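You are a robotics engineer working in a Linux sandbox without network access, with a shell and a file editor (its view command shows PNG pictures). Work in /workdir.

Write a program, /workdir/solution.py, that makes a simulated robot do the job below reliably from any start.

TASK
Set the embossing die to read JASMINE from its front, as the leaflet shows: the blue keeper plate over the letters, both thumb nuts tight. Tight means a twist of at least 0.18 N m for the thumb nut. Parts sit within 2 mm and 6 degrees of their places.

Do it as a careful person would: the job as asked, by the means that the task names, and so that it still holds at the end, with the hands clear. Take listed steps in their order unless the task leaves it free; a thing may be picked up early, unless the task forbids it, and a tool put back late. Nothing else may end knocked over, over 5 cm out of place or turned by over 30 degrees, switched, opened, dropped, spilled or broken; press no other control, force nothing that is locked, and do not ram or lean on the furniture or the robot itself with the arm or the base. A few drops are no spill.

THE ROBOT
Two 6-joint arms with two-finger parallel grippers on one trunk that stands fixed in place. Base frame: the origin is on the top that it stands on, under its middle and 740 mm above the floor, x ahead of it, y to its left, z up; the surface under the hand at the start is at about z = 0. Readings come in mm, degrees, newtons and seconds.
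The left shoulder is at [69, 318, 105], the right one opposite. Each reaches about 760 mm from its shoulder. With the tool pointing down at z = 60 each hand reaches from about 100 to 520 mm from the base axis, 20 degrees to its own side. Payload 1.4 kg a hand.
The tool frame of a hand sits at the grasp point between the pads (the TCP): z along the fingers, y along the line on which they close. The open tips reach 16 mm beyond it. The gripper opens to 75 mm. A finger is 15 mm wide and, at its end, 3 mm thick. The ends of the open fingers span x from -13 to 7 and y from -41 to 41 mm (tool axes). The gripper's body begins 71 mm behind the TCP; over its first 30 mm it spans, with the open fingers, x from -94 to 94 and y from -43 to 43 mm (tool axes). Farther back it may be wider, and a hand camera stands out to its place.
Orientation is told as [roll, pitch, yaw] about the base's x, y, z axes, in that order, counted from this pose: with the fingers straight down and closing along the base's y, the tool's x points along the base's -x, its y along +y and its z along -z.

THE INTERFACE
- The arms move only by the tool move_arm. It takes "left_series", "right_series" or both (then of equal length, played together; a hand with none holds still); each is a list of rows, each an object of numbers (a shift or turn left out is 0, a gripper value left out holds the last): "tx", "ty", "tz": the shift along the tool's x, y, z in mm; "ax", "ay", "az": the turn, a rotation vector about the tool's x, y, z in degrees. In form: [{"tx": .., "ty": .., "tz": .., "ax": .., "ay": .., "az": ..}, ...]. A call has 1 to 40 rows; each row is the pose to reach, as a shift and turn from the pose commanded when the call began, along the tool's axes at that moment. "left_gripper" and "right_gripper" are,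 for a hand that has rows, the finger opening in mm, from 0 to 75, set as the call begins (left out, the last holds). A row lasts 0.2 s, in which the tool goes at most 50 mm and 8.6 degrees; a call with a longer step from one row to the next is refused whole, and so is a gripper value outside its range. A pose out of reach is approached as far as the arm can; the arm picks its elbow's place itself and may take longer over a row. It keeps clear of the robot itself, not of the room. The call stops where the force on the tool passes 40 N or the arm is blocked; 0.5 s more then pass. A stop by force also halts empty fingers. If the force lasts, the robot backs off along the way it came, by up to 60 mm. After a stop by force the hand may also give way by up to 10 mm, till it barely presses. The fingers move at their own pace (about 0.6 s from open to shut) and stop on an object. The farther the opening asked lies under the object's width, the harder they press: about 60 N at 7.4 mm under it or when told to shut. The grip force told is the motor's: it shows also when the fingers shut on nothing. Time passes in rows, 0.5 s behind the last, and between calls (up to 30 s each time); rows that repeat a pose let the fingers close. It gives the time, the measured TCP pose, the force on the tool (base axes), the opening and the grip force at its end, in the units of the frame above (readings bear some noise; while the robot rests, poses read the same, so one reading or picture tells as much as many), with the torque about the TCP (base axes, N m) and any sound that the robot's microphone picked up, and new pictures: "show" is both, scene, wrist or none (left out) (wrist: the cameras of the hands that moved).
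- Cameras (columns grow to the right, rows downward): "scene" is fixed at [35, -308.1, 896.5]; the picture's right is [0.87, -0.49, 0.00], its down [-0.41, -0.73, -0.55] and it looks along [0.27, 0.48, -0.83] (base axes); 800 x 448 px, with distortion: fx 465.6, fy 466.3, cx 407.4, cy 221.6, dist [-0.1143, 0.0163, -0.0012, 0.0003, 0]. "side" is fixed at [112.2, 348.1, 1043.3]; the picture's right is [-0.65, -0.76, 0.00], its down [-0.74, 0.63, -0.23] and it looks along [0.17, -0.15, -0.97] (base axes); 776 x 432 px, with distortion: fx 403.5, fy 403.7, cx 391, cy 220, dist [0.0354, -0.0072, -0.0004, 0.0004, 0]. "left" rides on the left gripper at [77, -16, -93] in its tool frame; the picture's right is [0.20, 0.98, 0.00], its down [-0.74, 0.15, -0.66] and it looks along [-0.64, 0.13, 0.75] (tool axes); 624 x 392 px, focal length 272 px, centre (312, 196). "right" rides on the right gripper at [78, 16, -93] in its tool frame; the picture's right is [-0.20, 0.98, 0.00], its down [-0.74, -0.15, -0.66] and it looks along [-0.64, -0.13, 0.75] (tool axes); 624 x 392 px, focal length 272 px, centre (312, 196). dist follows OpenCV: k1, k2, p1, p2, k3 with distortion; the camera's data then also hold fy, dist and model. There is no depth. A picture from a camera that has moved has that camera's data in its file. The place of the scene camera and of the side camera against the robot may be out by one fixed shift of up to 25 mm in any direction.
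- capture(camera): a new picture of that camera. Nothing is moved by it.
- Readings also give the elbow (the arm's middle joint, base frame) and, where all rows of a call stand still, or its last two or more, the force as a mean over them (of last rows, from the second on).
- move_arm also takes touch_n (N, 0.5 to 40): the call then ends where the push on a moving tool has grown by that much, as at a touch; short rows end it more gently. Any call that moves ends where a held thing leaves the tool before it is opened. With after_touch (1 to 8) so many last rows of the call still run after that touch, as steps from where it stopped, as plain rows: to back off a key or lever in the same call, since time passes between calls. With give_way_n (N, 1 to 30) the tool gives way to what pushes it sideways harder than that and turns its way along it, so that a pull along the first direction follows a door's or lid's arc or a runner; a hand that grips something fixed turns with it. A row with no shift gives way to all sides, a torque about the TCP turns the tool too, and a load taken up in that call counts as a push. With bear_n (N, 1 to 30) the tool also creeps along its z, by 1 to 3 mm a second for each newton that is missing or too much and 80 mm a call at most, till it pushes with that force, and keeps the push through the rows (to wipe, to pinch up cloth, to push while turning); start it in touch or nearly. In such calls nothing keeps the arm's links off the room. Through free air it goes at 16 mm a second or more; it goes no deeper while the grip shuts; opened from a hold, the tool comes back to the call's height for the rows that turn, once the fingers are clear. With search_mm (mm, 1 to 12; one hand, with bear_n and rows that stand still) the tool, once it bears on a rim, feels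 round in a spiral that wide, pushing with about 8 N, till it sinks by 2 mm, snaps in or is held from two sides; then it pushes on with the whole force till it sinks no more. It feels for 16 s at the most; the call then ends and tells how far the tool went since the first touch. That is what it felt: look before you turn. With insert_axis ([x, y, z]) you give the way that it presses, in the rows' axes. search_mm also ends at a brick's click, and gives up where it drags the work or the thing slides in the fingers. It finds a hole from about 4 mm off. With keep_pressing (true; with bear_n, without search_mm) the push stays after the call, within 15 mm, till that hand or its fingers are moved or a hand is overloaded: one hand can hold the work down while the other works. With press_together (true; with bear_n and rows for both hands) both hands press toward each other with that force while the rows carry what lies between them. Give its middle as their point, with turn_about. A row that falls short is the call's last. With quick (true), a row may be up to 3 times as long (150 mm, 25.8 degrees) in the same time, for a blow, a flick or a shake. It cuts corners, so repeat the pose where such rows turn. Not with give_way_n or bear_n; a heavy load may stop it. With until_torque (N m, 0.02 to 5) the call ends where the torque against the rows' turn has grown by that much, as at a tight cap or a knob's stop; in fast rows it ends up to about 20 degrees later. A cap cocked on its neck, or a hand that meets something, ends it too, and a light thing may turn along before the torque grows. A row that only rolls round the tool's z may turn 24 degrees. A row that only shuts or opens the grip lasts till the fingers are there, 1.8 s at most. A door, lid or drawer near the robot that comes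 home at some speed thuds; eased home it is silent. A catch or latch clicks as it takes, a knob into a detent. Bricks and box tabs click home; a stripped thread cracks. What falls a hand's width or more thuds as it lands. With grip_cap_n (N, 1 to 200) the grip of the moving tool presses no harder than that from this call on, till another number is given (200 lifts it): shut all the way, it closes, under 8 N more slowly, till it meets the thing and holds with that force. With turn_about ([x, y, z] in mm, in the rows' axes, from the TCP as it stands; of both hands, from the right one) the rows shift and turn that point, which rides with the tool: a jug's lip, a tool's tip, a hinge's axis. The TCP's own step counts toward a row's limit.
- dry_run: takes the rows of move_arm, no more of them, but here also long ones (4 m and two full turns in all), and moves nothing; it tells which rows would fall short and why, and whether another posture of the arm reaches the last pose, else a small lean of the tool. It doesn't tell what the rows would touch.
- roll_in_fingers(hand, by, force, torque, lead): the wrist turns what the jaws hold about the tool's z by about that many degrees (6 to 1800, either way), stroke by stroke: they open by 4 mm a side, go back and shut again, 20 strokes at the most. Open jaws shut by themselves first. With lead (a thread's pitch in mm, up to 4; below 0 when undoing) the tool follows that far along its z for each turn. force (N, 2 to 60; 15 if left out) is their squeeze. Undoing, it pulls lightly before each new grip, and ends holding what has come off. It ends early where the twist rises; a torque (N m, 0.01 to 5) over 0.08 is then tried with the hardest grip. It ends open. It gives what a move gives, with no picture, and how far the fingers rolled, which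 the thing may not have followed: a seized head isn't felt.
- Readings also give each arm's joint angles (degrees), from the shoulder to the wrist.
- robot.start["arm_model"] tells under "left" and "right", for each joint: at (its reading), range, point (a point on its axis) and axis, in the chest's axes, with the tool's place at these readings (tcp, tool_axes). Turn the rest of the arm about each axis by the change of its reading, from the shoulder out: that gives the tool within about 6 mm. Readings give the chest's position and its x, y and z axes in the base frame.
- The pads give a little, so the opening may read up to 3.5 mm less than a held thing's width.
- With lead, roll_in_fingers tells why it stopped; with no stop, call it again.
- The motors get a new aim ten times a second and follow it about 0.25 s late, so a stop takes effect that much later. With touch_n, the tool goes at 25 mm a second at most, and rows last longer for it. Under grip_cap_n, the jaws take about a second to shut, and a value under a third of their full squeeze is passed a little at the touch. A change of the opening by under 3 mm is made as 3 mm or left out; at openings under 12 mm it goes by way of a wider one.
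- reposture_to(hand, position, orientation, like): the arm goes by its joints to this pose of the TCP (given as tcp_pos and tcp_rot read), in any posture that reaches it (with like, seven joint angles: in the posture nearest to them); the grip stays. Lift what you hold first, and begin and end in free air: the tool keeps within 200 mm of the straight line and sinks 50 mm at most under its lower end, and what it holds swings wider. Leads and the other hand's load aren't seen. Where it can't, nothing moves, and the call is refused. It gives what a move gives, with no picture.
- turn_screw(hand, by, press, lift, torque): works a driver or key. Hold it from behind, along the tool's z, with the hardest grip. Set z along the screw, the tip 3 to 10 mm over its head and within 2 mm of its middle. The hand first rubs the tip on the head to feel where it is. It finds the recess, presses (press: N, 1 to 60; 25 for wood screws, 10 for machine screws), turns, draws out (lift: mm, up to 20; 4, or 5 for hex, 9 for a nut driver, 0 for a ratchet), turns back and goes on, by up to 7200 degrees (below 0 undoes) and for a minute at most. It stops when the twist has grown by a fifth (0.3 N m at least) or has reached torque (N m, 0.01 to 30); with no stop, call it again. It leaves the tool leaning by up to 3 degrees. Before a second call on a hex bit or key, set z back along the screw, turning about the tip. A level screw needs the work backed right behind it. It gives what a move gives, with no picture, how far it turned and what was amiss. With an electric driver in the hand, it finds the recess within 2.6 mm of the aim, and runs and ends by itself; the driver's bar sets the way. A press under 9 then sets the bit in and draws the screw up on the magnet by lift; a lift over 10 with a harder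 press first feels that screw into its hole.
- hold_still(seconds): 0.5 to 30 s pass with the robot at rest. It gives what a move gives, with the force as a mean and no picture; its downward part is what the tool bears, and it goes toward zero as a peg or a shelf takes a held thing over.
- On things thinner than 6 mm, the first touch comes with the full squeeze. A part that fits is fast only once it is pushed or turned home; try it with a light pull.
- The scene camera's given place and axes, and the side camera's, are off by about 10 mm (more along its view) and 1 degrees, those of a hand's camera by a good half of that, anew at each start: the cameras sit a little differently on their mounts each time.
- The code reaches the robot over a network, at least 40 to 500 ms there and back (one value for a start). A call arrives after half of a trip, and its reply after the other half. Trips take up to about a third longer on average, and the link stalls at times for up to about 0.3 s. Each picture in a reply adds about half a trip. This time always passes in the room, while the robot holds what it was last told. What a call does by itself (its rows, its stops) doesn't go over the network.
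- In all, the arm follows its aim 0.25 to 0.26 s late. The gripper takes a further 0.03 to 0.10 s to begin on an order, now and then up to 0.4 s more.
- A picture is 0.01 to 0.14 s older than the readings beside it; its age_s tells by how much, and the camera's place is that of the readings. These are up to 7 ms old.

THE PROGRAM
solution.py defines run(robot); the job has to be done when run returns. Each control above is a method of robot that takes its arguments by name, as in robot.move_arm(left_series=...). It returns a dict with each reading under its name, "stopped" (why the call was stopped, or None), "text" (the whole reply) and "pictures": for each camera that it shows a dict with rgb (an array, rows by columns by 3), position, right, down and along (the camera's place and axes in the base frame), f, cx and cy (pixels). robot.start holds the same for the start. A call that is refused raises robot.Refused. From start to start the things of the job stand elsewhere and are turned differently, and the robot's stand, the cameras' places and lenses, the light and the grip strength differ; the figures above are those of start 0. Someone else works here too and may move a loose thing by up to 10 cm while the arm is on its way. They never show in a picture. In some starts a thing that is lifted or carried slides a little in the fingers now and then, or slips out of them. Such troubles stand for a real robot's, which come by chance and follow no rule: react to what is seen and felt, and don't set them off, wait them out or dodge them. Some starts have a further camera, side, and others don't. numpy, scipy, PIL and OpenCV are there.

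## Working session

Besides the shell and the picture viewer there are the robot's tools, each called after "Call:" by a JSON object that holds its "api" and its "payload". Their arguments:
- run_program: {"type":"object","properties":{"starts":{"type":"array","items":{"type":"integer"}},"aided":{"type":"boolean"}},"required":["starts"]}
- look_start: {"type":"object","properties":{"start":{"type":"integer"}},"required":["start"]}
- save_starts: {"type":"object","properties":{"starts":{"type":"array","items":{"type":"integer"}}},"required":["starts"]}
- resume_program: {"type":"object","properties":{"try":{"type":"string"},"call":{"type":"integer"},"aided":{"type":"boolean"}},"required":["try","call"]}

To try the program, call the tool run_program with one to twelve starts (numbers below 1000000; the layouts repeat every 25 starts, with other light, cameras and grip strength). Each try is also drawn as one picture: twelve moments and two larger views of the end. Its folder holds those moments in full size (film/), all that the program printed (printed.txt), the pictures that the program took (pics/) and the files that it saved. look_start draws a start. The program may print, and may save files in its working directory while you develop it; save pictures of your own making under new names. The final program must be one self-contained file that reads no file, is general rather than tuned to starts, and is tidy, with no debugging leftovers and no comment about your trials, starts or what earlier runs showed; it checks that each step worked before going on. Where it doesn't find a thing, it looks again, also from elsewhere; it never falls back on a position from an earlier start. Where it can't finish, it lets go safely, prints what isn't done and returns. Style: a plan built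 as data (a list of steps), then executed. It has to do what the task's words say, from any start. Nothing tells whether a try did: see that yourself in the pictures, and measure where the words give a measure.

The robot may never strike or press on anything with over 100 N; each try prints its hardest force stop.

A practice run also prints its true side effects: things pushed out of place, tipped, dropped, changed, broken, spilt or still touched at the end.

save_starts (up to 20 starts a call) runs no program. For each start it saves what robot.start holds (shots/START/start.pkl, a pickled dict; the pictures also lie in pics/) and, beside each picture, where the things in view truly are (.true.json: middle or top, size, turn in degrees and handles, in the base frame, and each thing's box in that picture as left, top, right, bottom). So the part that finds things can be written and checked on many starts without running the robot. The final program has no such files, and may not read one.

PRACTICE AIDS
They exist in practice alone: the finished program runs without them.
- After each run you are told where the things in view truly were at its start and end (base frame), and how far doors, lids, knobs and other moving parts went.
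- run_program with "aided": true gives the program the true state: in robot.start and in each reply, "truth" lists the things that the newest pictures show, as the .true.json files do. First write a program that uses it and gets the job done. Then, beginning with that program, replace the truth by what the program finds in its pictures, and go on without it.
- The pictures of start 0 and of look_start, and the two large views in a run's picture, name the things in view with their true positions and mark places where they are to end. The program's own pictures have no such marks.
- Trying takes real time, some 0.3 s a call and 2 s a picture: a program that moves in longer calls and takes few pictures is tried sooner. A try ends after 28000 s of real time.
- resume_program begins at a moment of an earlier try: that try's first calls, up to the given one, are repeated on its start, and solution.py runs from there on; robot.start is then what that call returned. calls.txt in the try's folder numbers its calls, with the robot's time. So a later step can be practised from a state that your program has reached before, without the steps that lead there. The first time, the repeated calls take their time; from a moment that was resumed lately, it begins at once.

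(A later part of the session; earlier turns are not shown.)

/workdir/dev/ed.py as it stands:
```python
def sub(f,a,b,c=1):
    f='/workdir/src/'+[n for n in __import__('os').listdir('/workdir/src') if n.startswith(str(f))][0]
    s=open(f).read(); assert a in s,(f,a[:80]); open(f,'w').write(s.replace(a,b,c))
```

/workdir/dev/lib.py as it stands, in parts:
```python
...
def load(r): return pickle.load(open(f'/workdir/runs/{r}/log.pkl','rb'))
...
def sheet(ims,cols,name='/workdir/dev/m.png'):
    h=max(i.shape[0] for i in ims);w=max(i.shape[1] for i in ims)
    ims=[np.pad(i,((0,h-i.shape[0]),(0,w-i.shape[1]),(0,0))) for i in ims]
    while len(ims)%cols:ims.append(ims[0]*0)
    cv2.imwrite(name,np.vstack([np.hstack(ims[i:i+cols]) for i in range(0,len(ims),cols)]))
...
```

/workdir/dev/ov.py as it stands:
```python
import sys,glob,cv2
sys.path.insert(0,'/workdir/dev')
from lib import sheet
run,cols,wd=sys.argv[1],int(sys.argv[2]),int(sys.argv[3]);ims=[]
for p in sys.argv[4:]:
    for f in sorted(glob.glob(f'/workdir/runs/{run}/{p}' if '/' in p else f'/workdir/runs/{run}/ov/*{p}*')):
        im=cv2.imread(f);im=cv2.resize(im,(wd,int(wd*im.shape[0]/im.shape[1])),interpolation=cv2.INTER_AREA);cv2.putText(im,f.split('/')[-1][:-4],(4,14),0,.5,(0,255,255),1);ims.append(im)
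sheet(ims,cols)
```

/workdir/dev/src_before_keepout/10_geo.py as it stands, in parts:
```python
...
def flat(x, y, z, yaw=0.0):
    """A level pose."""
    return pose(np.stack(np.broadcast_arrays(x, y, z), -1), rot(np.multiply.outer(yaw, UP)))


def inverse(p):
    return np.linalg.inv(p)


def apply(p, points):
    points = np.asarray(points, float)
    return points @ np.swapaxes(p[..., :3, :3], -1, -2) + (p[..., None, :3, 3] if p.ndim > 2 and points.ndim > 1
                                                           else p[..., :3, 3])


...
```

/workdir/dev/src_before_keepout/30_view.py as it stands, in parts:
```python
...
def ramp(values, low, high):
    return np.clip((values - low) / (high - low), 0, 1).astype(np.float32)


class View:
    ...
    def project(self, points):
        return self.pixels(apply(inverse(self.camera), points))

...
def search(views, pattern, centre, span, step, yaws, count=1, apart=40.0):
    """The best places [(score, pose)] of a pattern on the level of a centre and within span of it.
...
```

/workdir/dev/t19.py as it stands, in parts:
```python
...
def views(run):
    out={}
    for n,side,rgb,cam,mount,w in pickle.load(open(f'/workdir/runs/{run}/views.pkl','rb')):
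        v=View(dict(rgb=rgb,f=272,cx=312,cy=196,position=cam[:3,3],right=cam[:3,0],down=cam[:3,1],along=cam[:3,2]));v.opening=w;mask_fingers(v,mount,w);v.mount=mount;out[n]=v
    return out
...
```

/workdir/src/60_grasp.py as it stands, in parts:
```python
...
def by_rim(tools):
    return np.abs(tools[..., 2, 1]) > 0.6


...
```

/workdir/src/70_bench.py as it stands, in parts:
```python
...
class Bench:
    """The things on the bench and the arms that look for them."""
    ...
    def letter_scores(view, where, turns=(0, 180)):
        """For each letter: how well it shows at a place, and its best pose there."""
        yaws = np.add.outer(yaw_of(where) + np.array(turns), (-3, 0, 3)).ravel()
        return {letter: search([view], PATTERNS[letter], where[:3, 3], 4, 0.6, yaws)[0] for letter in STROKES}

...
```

View /workdir/dev/m.png

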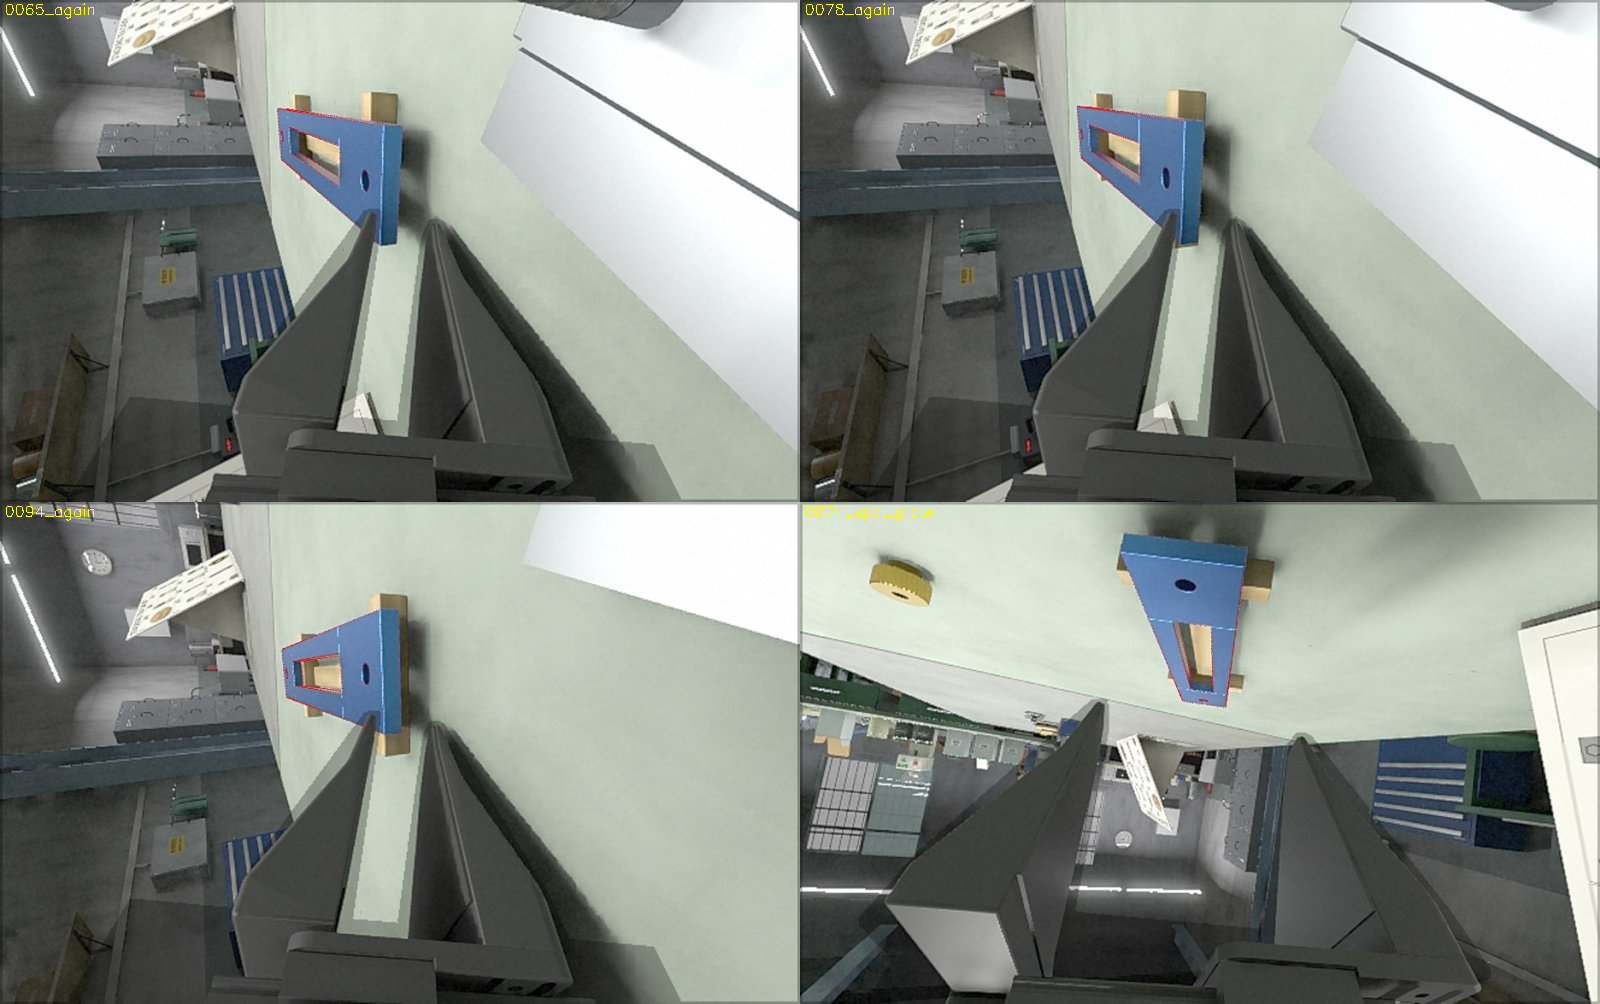

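```bash
cd /workdir; grep -h -A1 "set down plate" runs/0[34]*/out.txt | grep -v "^--" | cut -c1-170; echo; grep -n "" runs/044_start52/out.txt | sed -n '19,31p;60,72p' | cut -c1-260; rm -f dev/m.png; python3 dev/ov.py 044_start52 2 800 0043_spot_tray 0135_spot_block 0139_spot_block 0143_spot_block
```

```text
[248|529s] set down plate lean 0 [420. 230.   0.]
[251|534s] fallen? plate 150 [(2, [417.0, 229.0, 8.0], 0.96, 368)] ([411.0, 234.0, 4.0], -90.0, 0)
[95|271s] set down plate lean 0 [ 480.  -250.    12.5]
[98|286s] spot r plate 150 [-6.92  6.08 -0.52 -0.36  0.01  0.18] 0.68 272 [ 473. -244.    0.] 150 ([482.0, -245.0, 4.0], -30.0, 0)
[104|290s] set down plate lean 0 [ 540.  -190.    12.5]
[107|306s] spot r plate 150 [42.57 25.99 -1.58  0.06  0.28 -6.52] 0.72 340 [ 583. -164.    0.] -7 ([578.0, -170.0, 4.0], -8.0, 0)
[74|220s] set down plate lean 0 [ 420. -130.    0.]
[77|234s] spot r plate 150 [-2.31 -2.88 -1.61 -0.21  0.14 -0.67] 0.87 366 [ 418. -133.    0.] 149 ([418.0, -127.0, 4.0], -30.0, 0)
[110|288s] set down plate lean 0 [ 420.  -220.    12.5]
[113|306s] spot r plate 150 [-11.17  -0.66   2.19  -0.2   -0.05  -7.33] 0.92 353 [ 409. -221.    0.] 113 ([416.0, -211.0, 4.0], -67.0, 0)

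19:[41|116s] front -1 {-1: np.float32(0.5435446), 1: 0}
20:[41|116s] done: find the die and its front
21:[41|116s] ===== find the letters, the plate and the nuts
22:[43|121s] spot l tray 150 [-17.5 -12.5   0.    0.    0.    0. ] None [258. 118.   0.] 12 ([263.0, 122.0, 7.0], 11.0, 0)
23:[47|128s] tray [('J', 258, 118, 12, 1), ('A', 312, 105, 12, 0), ('S', 347, 169, 15, 0), ('M', 206, 136, 12, 0), ('I', 300, 160, 9, 0), ('N', 170, 71, 12, 0), ('E', 258, 118, 12, 1), ('T', 158, 126, 12, 0), ('O', 265, 94, 9, 0), ('L', 253, 150, 12, 0)]
24:[47|128s] leaflet [(array([418., 348.]), 0)] ([422.0, 366.0, 133.0], -3.0, 0, [0.0, 265.0])
25:[49|135s] spot l plate 150 [-20.36  15.1    0.21  -0.17   0.12   1.01] 0.96 449 [750. 155.  14.] 25 ([753.0, 138.0, 18.0], 24.0, 0)
26:[52|149s] spot r nut 150 NONE 0.00 0 [552. -88.   0.] 0 [([463.0, -99.0, 9.0], 171.0, 0), ([792.0, -51.0, 9.0], 21.0, 0)]
27:[52|149s] fallen? nut 150 [] [([463.0, -99.0, 9.0], 171.0, 0), ([792.0, -51.0, 9.0], 21.0, 0)]
28:[57|158s] spot r nut 150 [-86.18  -8.51  -4.8   -1.36   0.23   0.  ] 0.93 66 [466. -96.   0.] 0 [([463.0, -99.0, 9.0], 171.0, 0), ([792.0, -51.0, 9.0], 21.0, 0)]
29:[59|163s] spot r nut 150 [ 2.4   1.62 -2.31 -0.01  0.28 -0.  ] 0.94 74 [800. -38.   0.] 0 [([463.0, -99.0, 9.0], 171.0, 0), ([792.0, -51.0, 9.0], 21.0, 0)]
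30:[59|163s] done: find the letters, the plate and the nuts
31:[59|163s] ===== fetch the far parts
60:[133|374s] ===== set the letter J
61:[135|381s] spot r letter J 150 NONE None [258. 118.   4.] 12 ([362.0, 113.0, 19.0], 11.0, 0)
62:[135|381s] fallen? letter J 150 [(2, [218.0, 86.0, 20.0], 0.78, 76)] ([362.0, 113.0, 19.0], 11.0, 0)
63:[135|381s] spot r letter J 10 NONE None [258. 118.   4.] 12 ([362.0, 113.0, 19.0], 11.0, 0)
64:[139|402s] spot l letter J 150 NONE None [258. 118.   4.] 12 ([362.0, 113.0, 19.0], 11.0, 0)
65:[139|402s] fallen? letter J 150 [(1, [217.0, 83.0, 19.0], 0.86, 86), (0, [359.0, 113.0, 19.0], 0.78, 76)] ([362.0, 113.0, 19.0], 11.0, 0)
66:[139|402s] spot l letter J 10 NONE None [258. 118.   4.] 12 ([362.0, 113.0, 19.0], 11.0, 0)
67:[139|402s] spot l letter J 10 NONE None [258. 118.   4.] 12 ([362.0, 113.0, 19.0], 11.0, 0)
68:[141|408s] spot l letter J 150 NONE None [258. 118.   4.] 12 ([362.0, 113.0, 19.0], 11.0, 0)
69:[141|408s] fallen? letter J 150 [(1, [218.0, 80.0, 19.0], 0.91, 58)] ([362.0, 113.0, 19.0], 11.0, 0)
70:[141|408s] spot l letter J 10 NONE None [258. 118.   4.] 12 ([362.0, 113.0, 19.0], 11.0, 0)
71:[143|414s] spot l letter J 150 [100.54  -2.33  -1.05   0.39   0.03   0.57] 0.85 97 [358. 115.   4.] 13 ([362.0, 113.0, 19.0], 11.0, 0)
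72:[143|414s] move letter J left cost 1.9 tilt 8 final
```

View /workdir/dev/m.png

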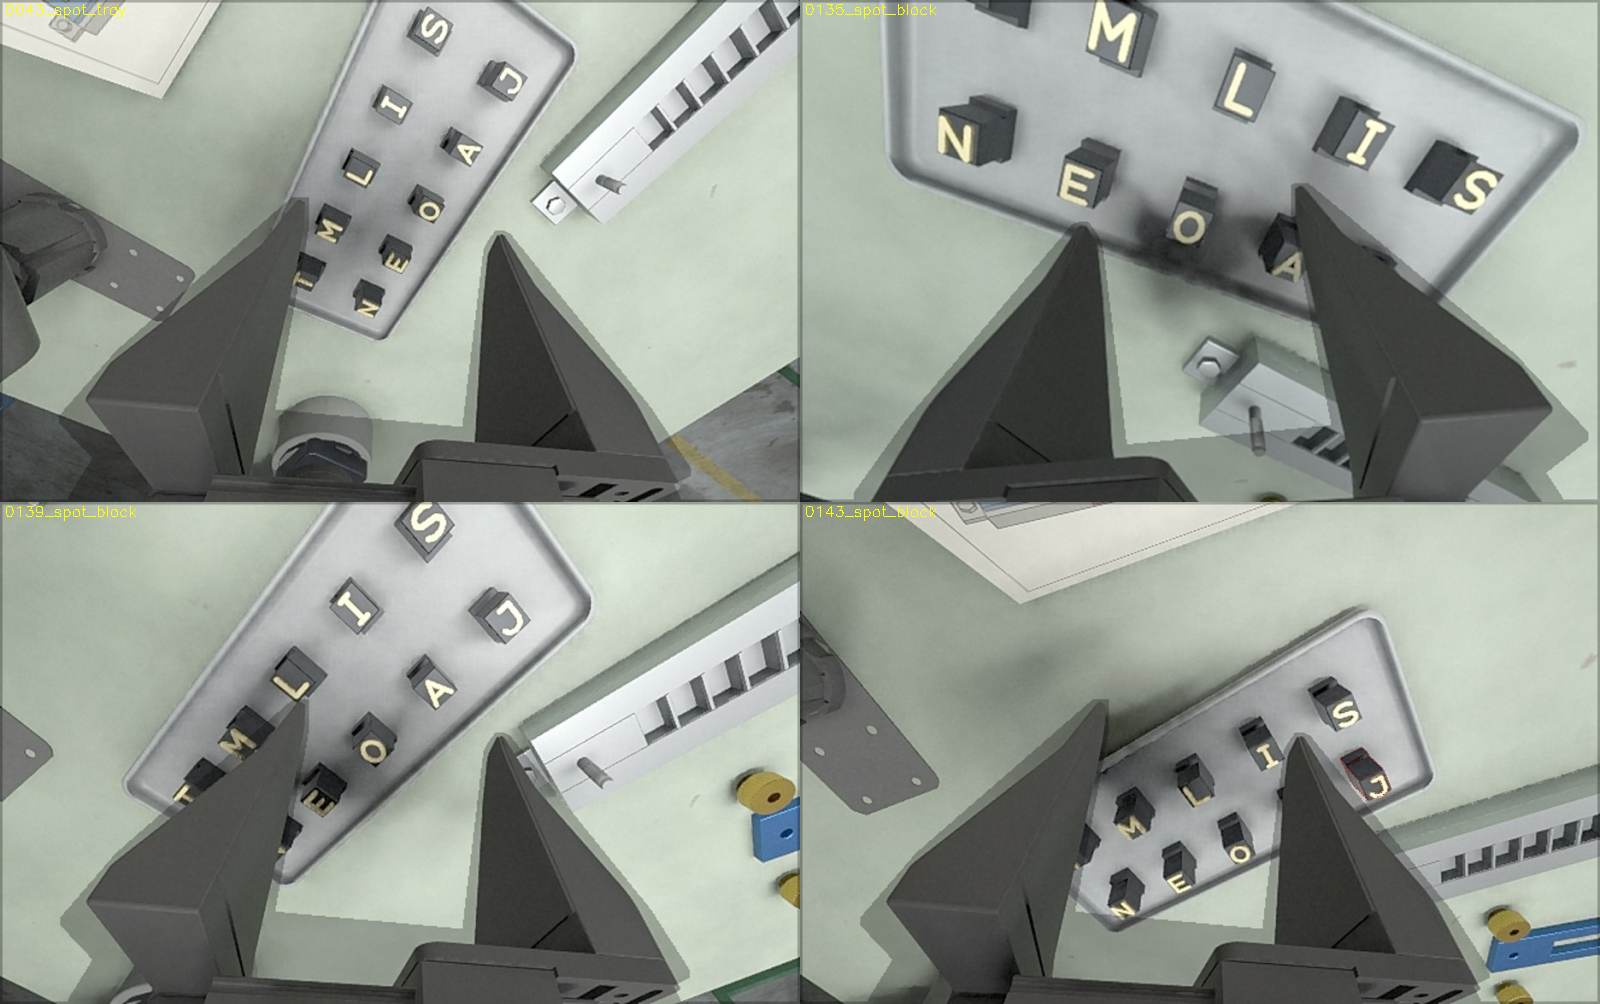

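```bash
cd /workdir; cat src/30_view.py src/35_patterns.py; cat dev/t19.py | head -20; cat dev/t23.py | head -20
```

```text
# ---------------------------------------------------------------- pictures

def ramp(values, low, high):
    return np.clip((values - low) / (high - low), 0, 1).astype(np.float32)


class View:
    """A picture with its camera, and maps that tell how much each pixel looks like each material.
    Its softened copy has glare as a fourth colour."""

    def __init__(self, picture, camera=None):
        self.rgb = np.asarray(picture["rgb"], np.float32)
        self.focal = np.array([picture["f"], picture.get("fy", picture["f"])], float)
        self.centre = np.array([picture["cx"], picture["cy"]], float) - 0.5
        self.dist = np.resize(np.r_[np.ravel(picture.get("dist", [])), np.zeros(5)], 5)
        told = pose(picture["position"], np.array([picture[k] for k in ("right", "down", "along")]).T)
        self.camera = told if camera is None else camera
        self.clear = np.ones(self.rgb.shape[:2], np.float32)
        self.soft = cv2.GaussianBlur(np.dstack([self.rgb, 100 * ramp(self.rgb[..., 0], 232, 255)]), (0, 0), 0.7)
        self.maps = {}

    def pixels(self, points):
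        """Pixels of points that are given in the camera's own axes."""
        depth = np.maximum(points[..., 2], 1e-3)
        x, y = points[..., 0] / depth, points[..., 1] / depth
        if self.dist.any():
            k1, k2, p1, p2, k3 = self.dist
            r = np.minimum(x * x + y * y, 2.0)
            gain = 1 + r * (k1 + r * (k2 + r * k3))
            x, y = x * gain + 2 * p1 * x * y + p2 * (r + 2 * x * x), y * gain + p1 * (r + 2 * y * y) + 2 * p2 * x * y
        return np.clip(np.stack([x, y], -1) * self.focal + self.centre, -1e4, 1e4)

    def project(self, points):
        return self.pixels(apply(inverse(self.camera), points))

    def strike(self, pixels):
        """Leave out the part of the picture that these pixels span."""
        cv2.fillConvexPoly(self.clear, cv2.convexHull(np.rint(pixels).astype(np.int32)), 0)
        self.maps = {}

    @staticmethod
    def sample(image, pixels):
        pixels = np.asarray(pixels, np.float32)
        table = pixels if pixels.ndim == 3 else pixels.reshape(1, -1, 2)
        values = cv2.remap(image, table, None, cv2.INTER_LINEAR)
        return values if pixels.ndim == 3 else values[0]

    def looks(self, material, points):
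        return self.sample(self.map(material), self.project(points))

    def map(self, material):
        if not self.maps:
            self.sort_colours()
        return self.clear if material == "clear" else self.maps[material]

    def sort_colours(self):
        """Colours count against that of the green top, which cancels the camera's cast."""
        log = cv2.GaussianBlur(np.log(self.soft + 10), (0, 0), 0.6)
        red, blue, light = log[..., 0] - log[..., 1], log[..., 2] - log[..., 1], log[..., 1]
        green = -(red + blue) / 2
        lit = (light > np.percentile(light, 35)) & (np.abs(red - blue) < 0.25) & (green < 0.2)
        top = lit & (green > np.percentile(green[lit], 90) - 0.035)
        red, blue, light = red - np.median(red[top]), blue - np.median(blue[top]), light - np.median(light[top])
        table = 1 - ramp(np.hypot(red, blue), 0.045, 0.11)
        yellow = ramp(red - blue, 0.06, 0.2) * ramp(light, -1.8, -1.3)
        brightest = cv2.dilate(np.where(yellow > 0.5, np.minimum(light, -0.1), -2).astype(np.float32), np.ones((9, 9)))
        glare = self.soft[..., 3] / 100 * ramp(light, 0.05, 0.15)
        plain = (1 - table) * (1 - ramp(np.hypot(red - 0.09, blue - 0.12), 0.14, 0.25))
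        maps = {"table": table,
                "grey": plain * ramp(blue - red, -0.04, 0.0) * ramp(light, -1.25, -0.85),
                "paper": plain * ramp(red - blue, -0.03, 0.02) * ramp(light, -0.6, -0.25) - 0.35,
                "blue": ramp(blue - red, 0.35, 0.7),
                "brass": np.maximum(glare, ramp(-blue, 0.3, 0.6) * ramp(-red - 0.45 * blue, -0.25, -0.1) * ramp(red, 0, 0.1)),
                "red": ramp(red + np.minimum(blue, 0), 0.2, 0.45),
                "dark": 1 - ramp(light, -1.15, -0.6),
                "ink": yellow * ramp(light - brightest, -0.7, -0.2)}
        self.maps = {name: (values * self.clear).astype(np.float32) for name, values in maps.items()}


def search(views, pattern, centre, span, step, yaws, count=1, apart=40.0):
    """The best places [(score, pose)] of a pattern on the level of a centre and within span of it.
    A pattern is a list of (material, weight, points at one height)."""
    reach = int(max(np.linalg.norm(points[:, :2], axis=1).max() for _, _, points in pattern) / step) + 2
    half = np.ceil(np.broadcast_to(span, 2) / step).astype(int)
    xs, ys = (centre[k] + step * np.arange(-half[k] - reach, half[k] + reach + 1) for k in (0, 1))
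    cells = np.stack(np.meshgrid(xs, ys, centre[2:], indexing="ij"), -1)[:, :, 0]
    layers = [sum(view.looks(material, cells + points[0, 2] * UP) for view in views) for material, _, points in pattern]
    best = np.full(tuple(2 * half + 1), -np.inf)
    best_yaw = np.zeros_like(best)
    for yaw in yaws:
        score = 0
        for layer, (_, weight, points) in zip(layers, pattern):
            kernel = np.zeros((2 * reach + 1,) * 2, np.float32)
            at = np.rint(points @ rot((0, 0, yaw)).T / step).astype(int) + reach
            np.add.at(kernel, (at[:, 0], at[:, 1]), weight / len(points))
            score = score + cv2.matchTemplate(layer, kernel, cv2.TM_CCORR)
        best_yaw[score > best] = yaw
        best = np.maximum(best, score)
    xs, ys = xs[reach:-reach], ys[reach:-reach]
    found = []
    for _ in range(count):
        i, j = np.unravel_index(np.argmax(best), best.shape)
        found.append((float(best[i, j]), flat(xs[i], ys[j], centre[2], best_yaw[i, j])))
        best[np.hypot(xs[:, None] - xs[i], ys[None] - ys[j]) < apart] = -np.inf
    return found


def patch(half_x, half_y, z, hole=(0, 0), step=3.0):
    """Points that fill a level rectangle, but for one in its middle."""
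    points = grid(*(np.linspace(-h, h, int(2 * h / step) + 1) if h else [0] for h in (half_x, half_y)), z)
    return points[(np.abs(points[:, 0]) >= hole[0]) | (np.abs(points[:, 1]) >= hole[1])]


def ring(inner, outer, z):
    points = patch(outer, outer, z, step=1.5)
    radius = np.linalg.norm(points[:, :2], axis=1)
    return points[(radius >= inner) & (radius <= outer)]


# ---------------------------------------------------------------- how the things look from afar

def leaflet_line(z, x0, x1):
    """Points across the leaning leaflet at one height, on both sides of its middle."""
    xs = np.arange(x0, x1, 6.0)
    return grid(np.r_[-xs, xs], [(z - 133) * 0.49], z)


def letter_pattern(letter):
    points = patch(7, 8, LETTER_TOP, step=0.7)
    distance = stroke_distance(letter, points)
    return [("ink", 1, points[distance < 1]), ("ink", -1, points[distance > 2])]


PATTERNS = {
    "die": [("grey", 0.6, patch(122, 29, -2)), ("grey", 0.1, patch(138, 10, -19, hole=(128, 99))),
            ("table", 0.35, patch(120, 56, -14, hole=(999, 40))), ("table", 0.15, patch(168, 40, -14, hole=(150, 99))),
            ("table", -0.5, patch(122, 29, -2)), ("grey", -0.2, patch(120, 50, -14, hole=(999, 38)))],
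    "tray": [("grey", 0.45, patch(136, 64, 10)), ("table", -0.5, patch(136, 64, 10)),
             ("table", 0.55, patch(160, 87, 7, hole=(146, 73))), ("dark", 0.2, patch(105, 40, 20))],
    "plate": [("blue", 0.8, patch(122, 22, 8, hole=(74, 12))), ("blue", -0.3, patch(66, 4, 6)),
              ("blue", -0.6, patch(142, 44, 6, hole=(130, 31))), ("table", 0.2, patch(142, 48, -4, hole=(132, 36)))],
    "nut": [("brass", 0.7, ring(4, 12, 14)), ("brass", -0.7, ring(24, 32, 10)), ("table", 0.3, ring(24, 36, 10))],
    "block": [("dark", 0.8, patch(7, 8, 24, step=1.5)), ("ink", 1, patch(5, 6, LETTER_TOP, step=1.5)),
              ("dark", -0.6, ring(24, 30, 14)), ("ink", -1, ring(11, 16, LETTER_TOP))],
    "fallen block": [("dark", 1, ring(0, 9, 0)), ("dark", -1, ring(24, 32, 0))],
    "fallen nut": [("brass", 1, ring(0, 9, 0)), ("brass", -1, ring(24, 32, 0))],
    "leaflet": [("paper", 0.2, leaflet_line(z, 0, 205)) for z in (8, 70, 135, 200, 259)]
               + [("paper", -0.1, leaflet_line(z, 218, 250)) for z in (40, 135, 230)]
               + [("paper", -0.25, leaflet_line(282, 0, 205)), ("table", 0.25, leaflet_line(-14, 0, 205))],
    **{letter: letter_pattern(letter) for letter in STROKES},
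}
LEVELS = {"die": (DIE_TOP,), "tray": (0,), "plate": (14, 0), "nut": (0,), "block": (2,), "leaflet": (0,)}


from lib import *
def views(run):
    out={}
    for n,side,rgb,cam,mount,w in pickle.load(open(f'/workdir/runs/{run}/views.pkl','rb')):
        v=View(dict(rgb=rgb,f=272,cx=312,cy=196,position=cam[:3,3],right=cam[:3,0],down=cam[:3,1],along=cam[:3,2]));v.opening=w;mask_fingers(v,mount,w);v.mount=mount;out[n]=v
    return out
if __name__=='__main__':
  V=views('031_start4');D=flat(340,195,24,46)
  for n in(37,39,41):
    v=V[n];sc,w=search([v],PATTERNS['die'],D[:3,3],28,2.5,46+np.arange(-9,10,3))[0];print(n,round(sc,2),gap(D,w))
    for x in(-40,-20,0,20,40):
        f=fit([v],die_shape,D@pose((x,0,0)),(15,15,3,1,1,4),(8,7,5,3.5,2.5,2));print(x,round(f.share,2),f.count,gap(np.eye(4),inverse(D)@f.pose))
from t20 import *
import re
def dieviews(run):
    return [(int(m[1]),m[2]) for m in re.finditer(r'^\[(\d+)\|\d+s\] die (\w)',open(f'/workdir/runs/{run}/out.txt').read(),re.M)]
def state(run,n):
    c=max((int(f.split('_')[-1][:-4]),f) for f in glob.glob(f'/workdir/runs/{run}/ck_*') if int(f.split('_')[-1][:-4])<n)[1]
    return U(open(c,'rb')).load()[0]
if __name__=='__main__':
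  for run,lo,hi in(('034_start0',60,460),('034_start3',170,430)):
    V=views(run);print(run)
    for n,s in dieviews(run):
        if not lo<n<hi:continue
        b,step=state(run,n);v=V[n];h=b.hands[s=='r'];tool=v.camera@inverse(v.mount);D=b.die.pose
        parts=[p for p in b.things if p.seat is not None and p.kind!='nut']
        k='block' if 'set' in step else 'plate' if 'plate' in step else 'nut'
        hold={'block':flat(0,0,0),'plate':0,'nut':0}
        # approximate held part as a hider
        H=[]
        if k=='plate':H=[Thing('plate',flat(*apply(tool,TIP)-(0,0,4),yaw_of(D)))]
        elif k=='block':H=[Thing('block',flat(*apply(tool,TIP)-(0,0,15),yaw_of(D)),1)]
```

```bash
cd /workdir/dev; cat > t50.py <<'E'
from t19 import *
V=views('044_start52');print([n for n in V if 40<n<50])
ims=[]
for n in (45,47,139):
    v=V[n]
    for L,w in (('J',flat(359,114,4,12)),('E',flat(217,83,4,12))):
        u=v.project(apply(w,(0,0,26))).round().astype(int)
        sc={k:round(s,2) for k,(s,_) in Bench.letter_scores(v,w).items()}
        s0=search([v],PATTERNS['block'],w[:3,3],6,1.5,[12])[0][0]
        print(n,L,u,round(s0,2),sc)
        if 25<u[0]<600 and 25<u[1]<365:
            c=(slice(u[1]-25,u[1]+25),slice(u[0]-25,u[0]+25))
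            row=np.hstack([v.rgb[c][...,::-1],*[np.repeat(255*v.map(m)[c][...,None],3,2) for m in('ink','dark')]]).astype(np.uint8)
            ims.append(cv2.resize(row,None,fx=4,fy=4,interpolation=cv2.INTER_NEAREST))
            g=v.rgb[c][15:35,15:35].reshape(-1,3);o=np.argsort(-g.sum(1));print('   bright',g[o[:25]].mean(0),'mid',np.median(g,0))
sheet(ims,2)
E
rm -f m.png; python3 t50.py
```

```text
[41, 43, 45, 47, 49]
45 J [ 379 -376] 0.0 {'J': 0.0, 'A': 0.0, 'S': 0.0, 'M': 0.0, 'I': 0.0, 'N': 0.0, 'E': 0.0, 'T': 0.0, 'O': 0.0, 'L': 0.0}
45 E [355 112] 0.33 {'J': 0.23, 'A': 0.13, 'S': 0.19, 'M': 0.08, 'I': 0.24, 'N': 0.1, 'E': 0.24, 'T': 0.26, 'O': 0.16, 'L': 0.31}
   bright [255.  255.  242.8] mid [171.5 171.  147.5]
47 J [397 125] 0.41 {'J': 0.36, 'A': 0.18, 'S': 0.21, 'M': 0.17, 'I': 0.24, 'N': 0.12, 'E': 0.22, 'T': 0.26, 'O': 0.27, 'L': 0.21}
   bright [255.   255.   233.44] mid [ 95.  99. 102.]
47 E [192 245] -0.01 {'J': 0.0, 'A': 0.0, 'S': 0.0, 'M': 0.0, 'I': 0.0, 'N': 0.0, 'E': 0.0, 'T': 0.0, 'O': 0.0, 'L': 0.0}
   bright [59.52 60.4  56.6 ] mid [53. 55. 50.]
139 J [395  89] 0.3 {'J': 0.01, 'A': 0.0, 'S': 0.01, 'M': 0.01, 'I': 0.01, 'N': 0.01, 'E': 0.01, 'T': 0.01, 'O': 0.01, 'L': 0.01}
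   bright [255.   255.   247.88] mid [111. 116. 119.]
139 E [248 234] 0.96 {'J': 0.59, 'A': 0.44, 'S': 0.55, 'M': 0.26, 'I': 0.61, 'N': 0.35, 'E': 0.9, 'T': 0.6, 'O': 0.36, 'L': 0.72}
   bright [113.04 112.48 103.4 ] mid [48.5 45.5 33. ]
```

View /workdir/dev/m.png

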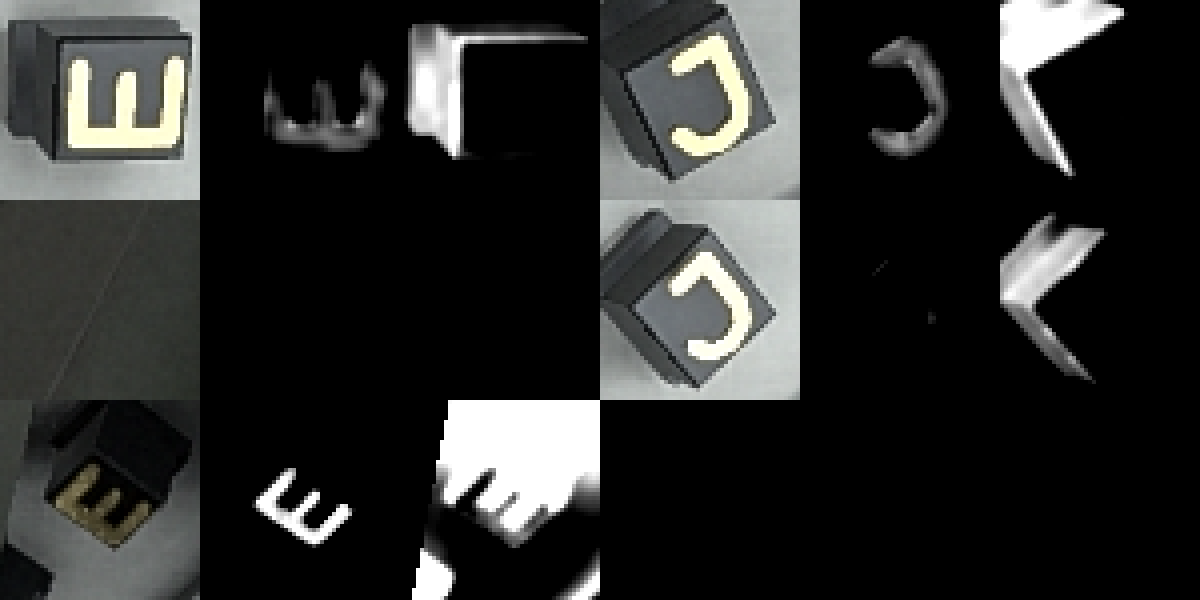

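```bash
cd /workdir/dev; python3 - <<'E'
from ed import sub
sub(30,'''        plain = (1 - table)''','''        thin = ramp(cv2.morphologyEx(light, cv2.MORPH_TOPHAT, np.ones((13, 13))), 0.2, 0.45)
        plain = (1 - table)''')
sub(30,'''"ink": yellow * ramp(light - brightest, -0.7, -0.2)}''','''"ink": np.maximum(yellow * ramp(light - brightest, -0.7, -0.2), glare * thin)}''')
sub(80,'''    kind, hold = hand.load.kind, inverse(hand.hold)
    across = 16.0 if kind == "block" and abs(hold[0, 1]) > 0.7 else WIDTHS[kind]
    return abs(hand.width - ({"plate": 8.0, "nut": 11.7}[kind] if by_rim(hold) else across) + 0.5) < 3
''','''    kind, grasp = hand.load.kind, inverse(hand.hold)
    if by_rim(grasp):
        return 6 < hand.width < 14.5
    return abs(hand.width + 0.5 - (16.0 if kind == "block" and abs(grasp[0, 1]) > 0.7 else WIDTHS[kind])) < 3
''')
E
python3 t50.py; cat > t51.py <<'E'
# ink map on word views
from t19 import *
import re
ims=[]
for run in sorted(glob.glob('/workdir/runs/04[24]_*'))+glob.glob('/workdir/runs/036_start33'):
    r=run.split('/')[-1]
    m=re.findall(r'^\[(\d+)\|\d+s\] word',open(run+'/out.txt').read(),re.M)
    if not m:continue
    v=views(r)[int(m[0])];k=v.map('ink')
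    ims.append(np.hstack([v.rgb[...,::-1],np.repeat(255*k[...,None],3,2)]).astype(np.uint8)[::1,::1])
sheet([cv2.resize(i,None,fx=.7,fy=.7,interpolation=cv2.INTER_AREA) for i in ims],2)
E
rm -f m.png; python3 t51.py
```

```text
[41, 43, 45, 47, 49]
45 J [ 379 -376] 0.0 {'J': 0.0, 'A': 0.0, 'S': 0.0, 'M': 0.0, 'I': 0.0, 'N': 0.0, 'E': 0.0, 'T': 0.0, 'O': 0.0, 'L': 0.0}
45 E [355 112] 0.55 {'J': 0.64, 'A': 0.44, 'S': 0.59, 'M': 0.18, 'I': 0.6, 'N': 0.28, 'E': 0.89, 'T': 0.6, 'O': 0.37, 'L': 0.73}
   bright [255.  255.  242.8] mid [171.5 171.  147.5]
47 J [397 125] 0.48 {'J': 0.86, 'A': 0.37, 'S': 0.51, 'M': 0.32, 'I': 0.58, 'N': 0.27, 'E': 0.49, 'T': 0.58, 'O': 0.6, 'L': 0.58}
   bright [255.   255.   233.44] mid [ 95.  99. 102.]
47 E [192 245] -0.01 {'J': 0.0, 'A': 0.0, 'S': 0.0, 'M': 0.0, 'I': 0.0, 'N': 0.0, 'E': 0.0, 'T': 0.0, 'O': 0.0, 'L': 0.0}
   bright [59.52 60.4  56.6 ] mid [53. 55. 50.]
139 J [395  89] 0.4 {'J': 0.87, 'A': 0.34, 'S': 0.49, 'M': 0.23, 'I': 0.58, 'N': 0.25, 'E': 0.47, 'T': 0.58, 'O': 0.59, 'L': 0.6}
   bright [255.   255.   247.88] mid [111. 116. 119.]
139 E [248 234] 0.96 {'J': 0.59, 'A': 0.44, 'S': 0.55, 'M': 0.26, 'I': 0.61, 'N': 0.35, 'E': 0.9, 'T': 0.6, 'O': 0.36, 'L': 0.72}
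   bright [113.04 112.48 103.4 ] mid [48.5 45.5 33. ]
```

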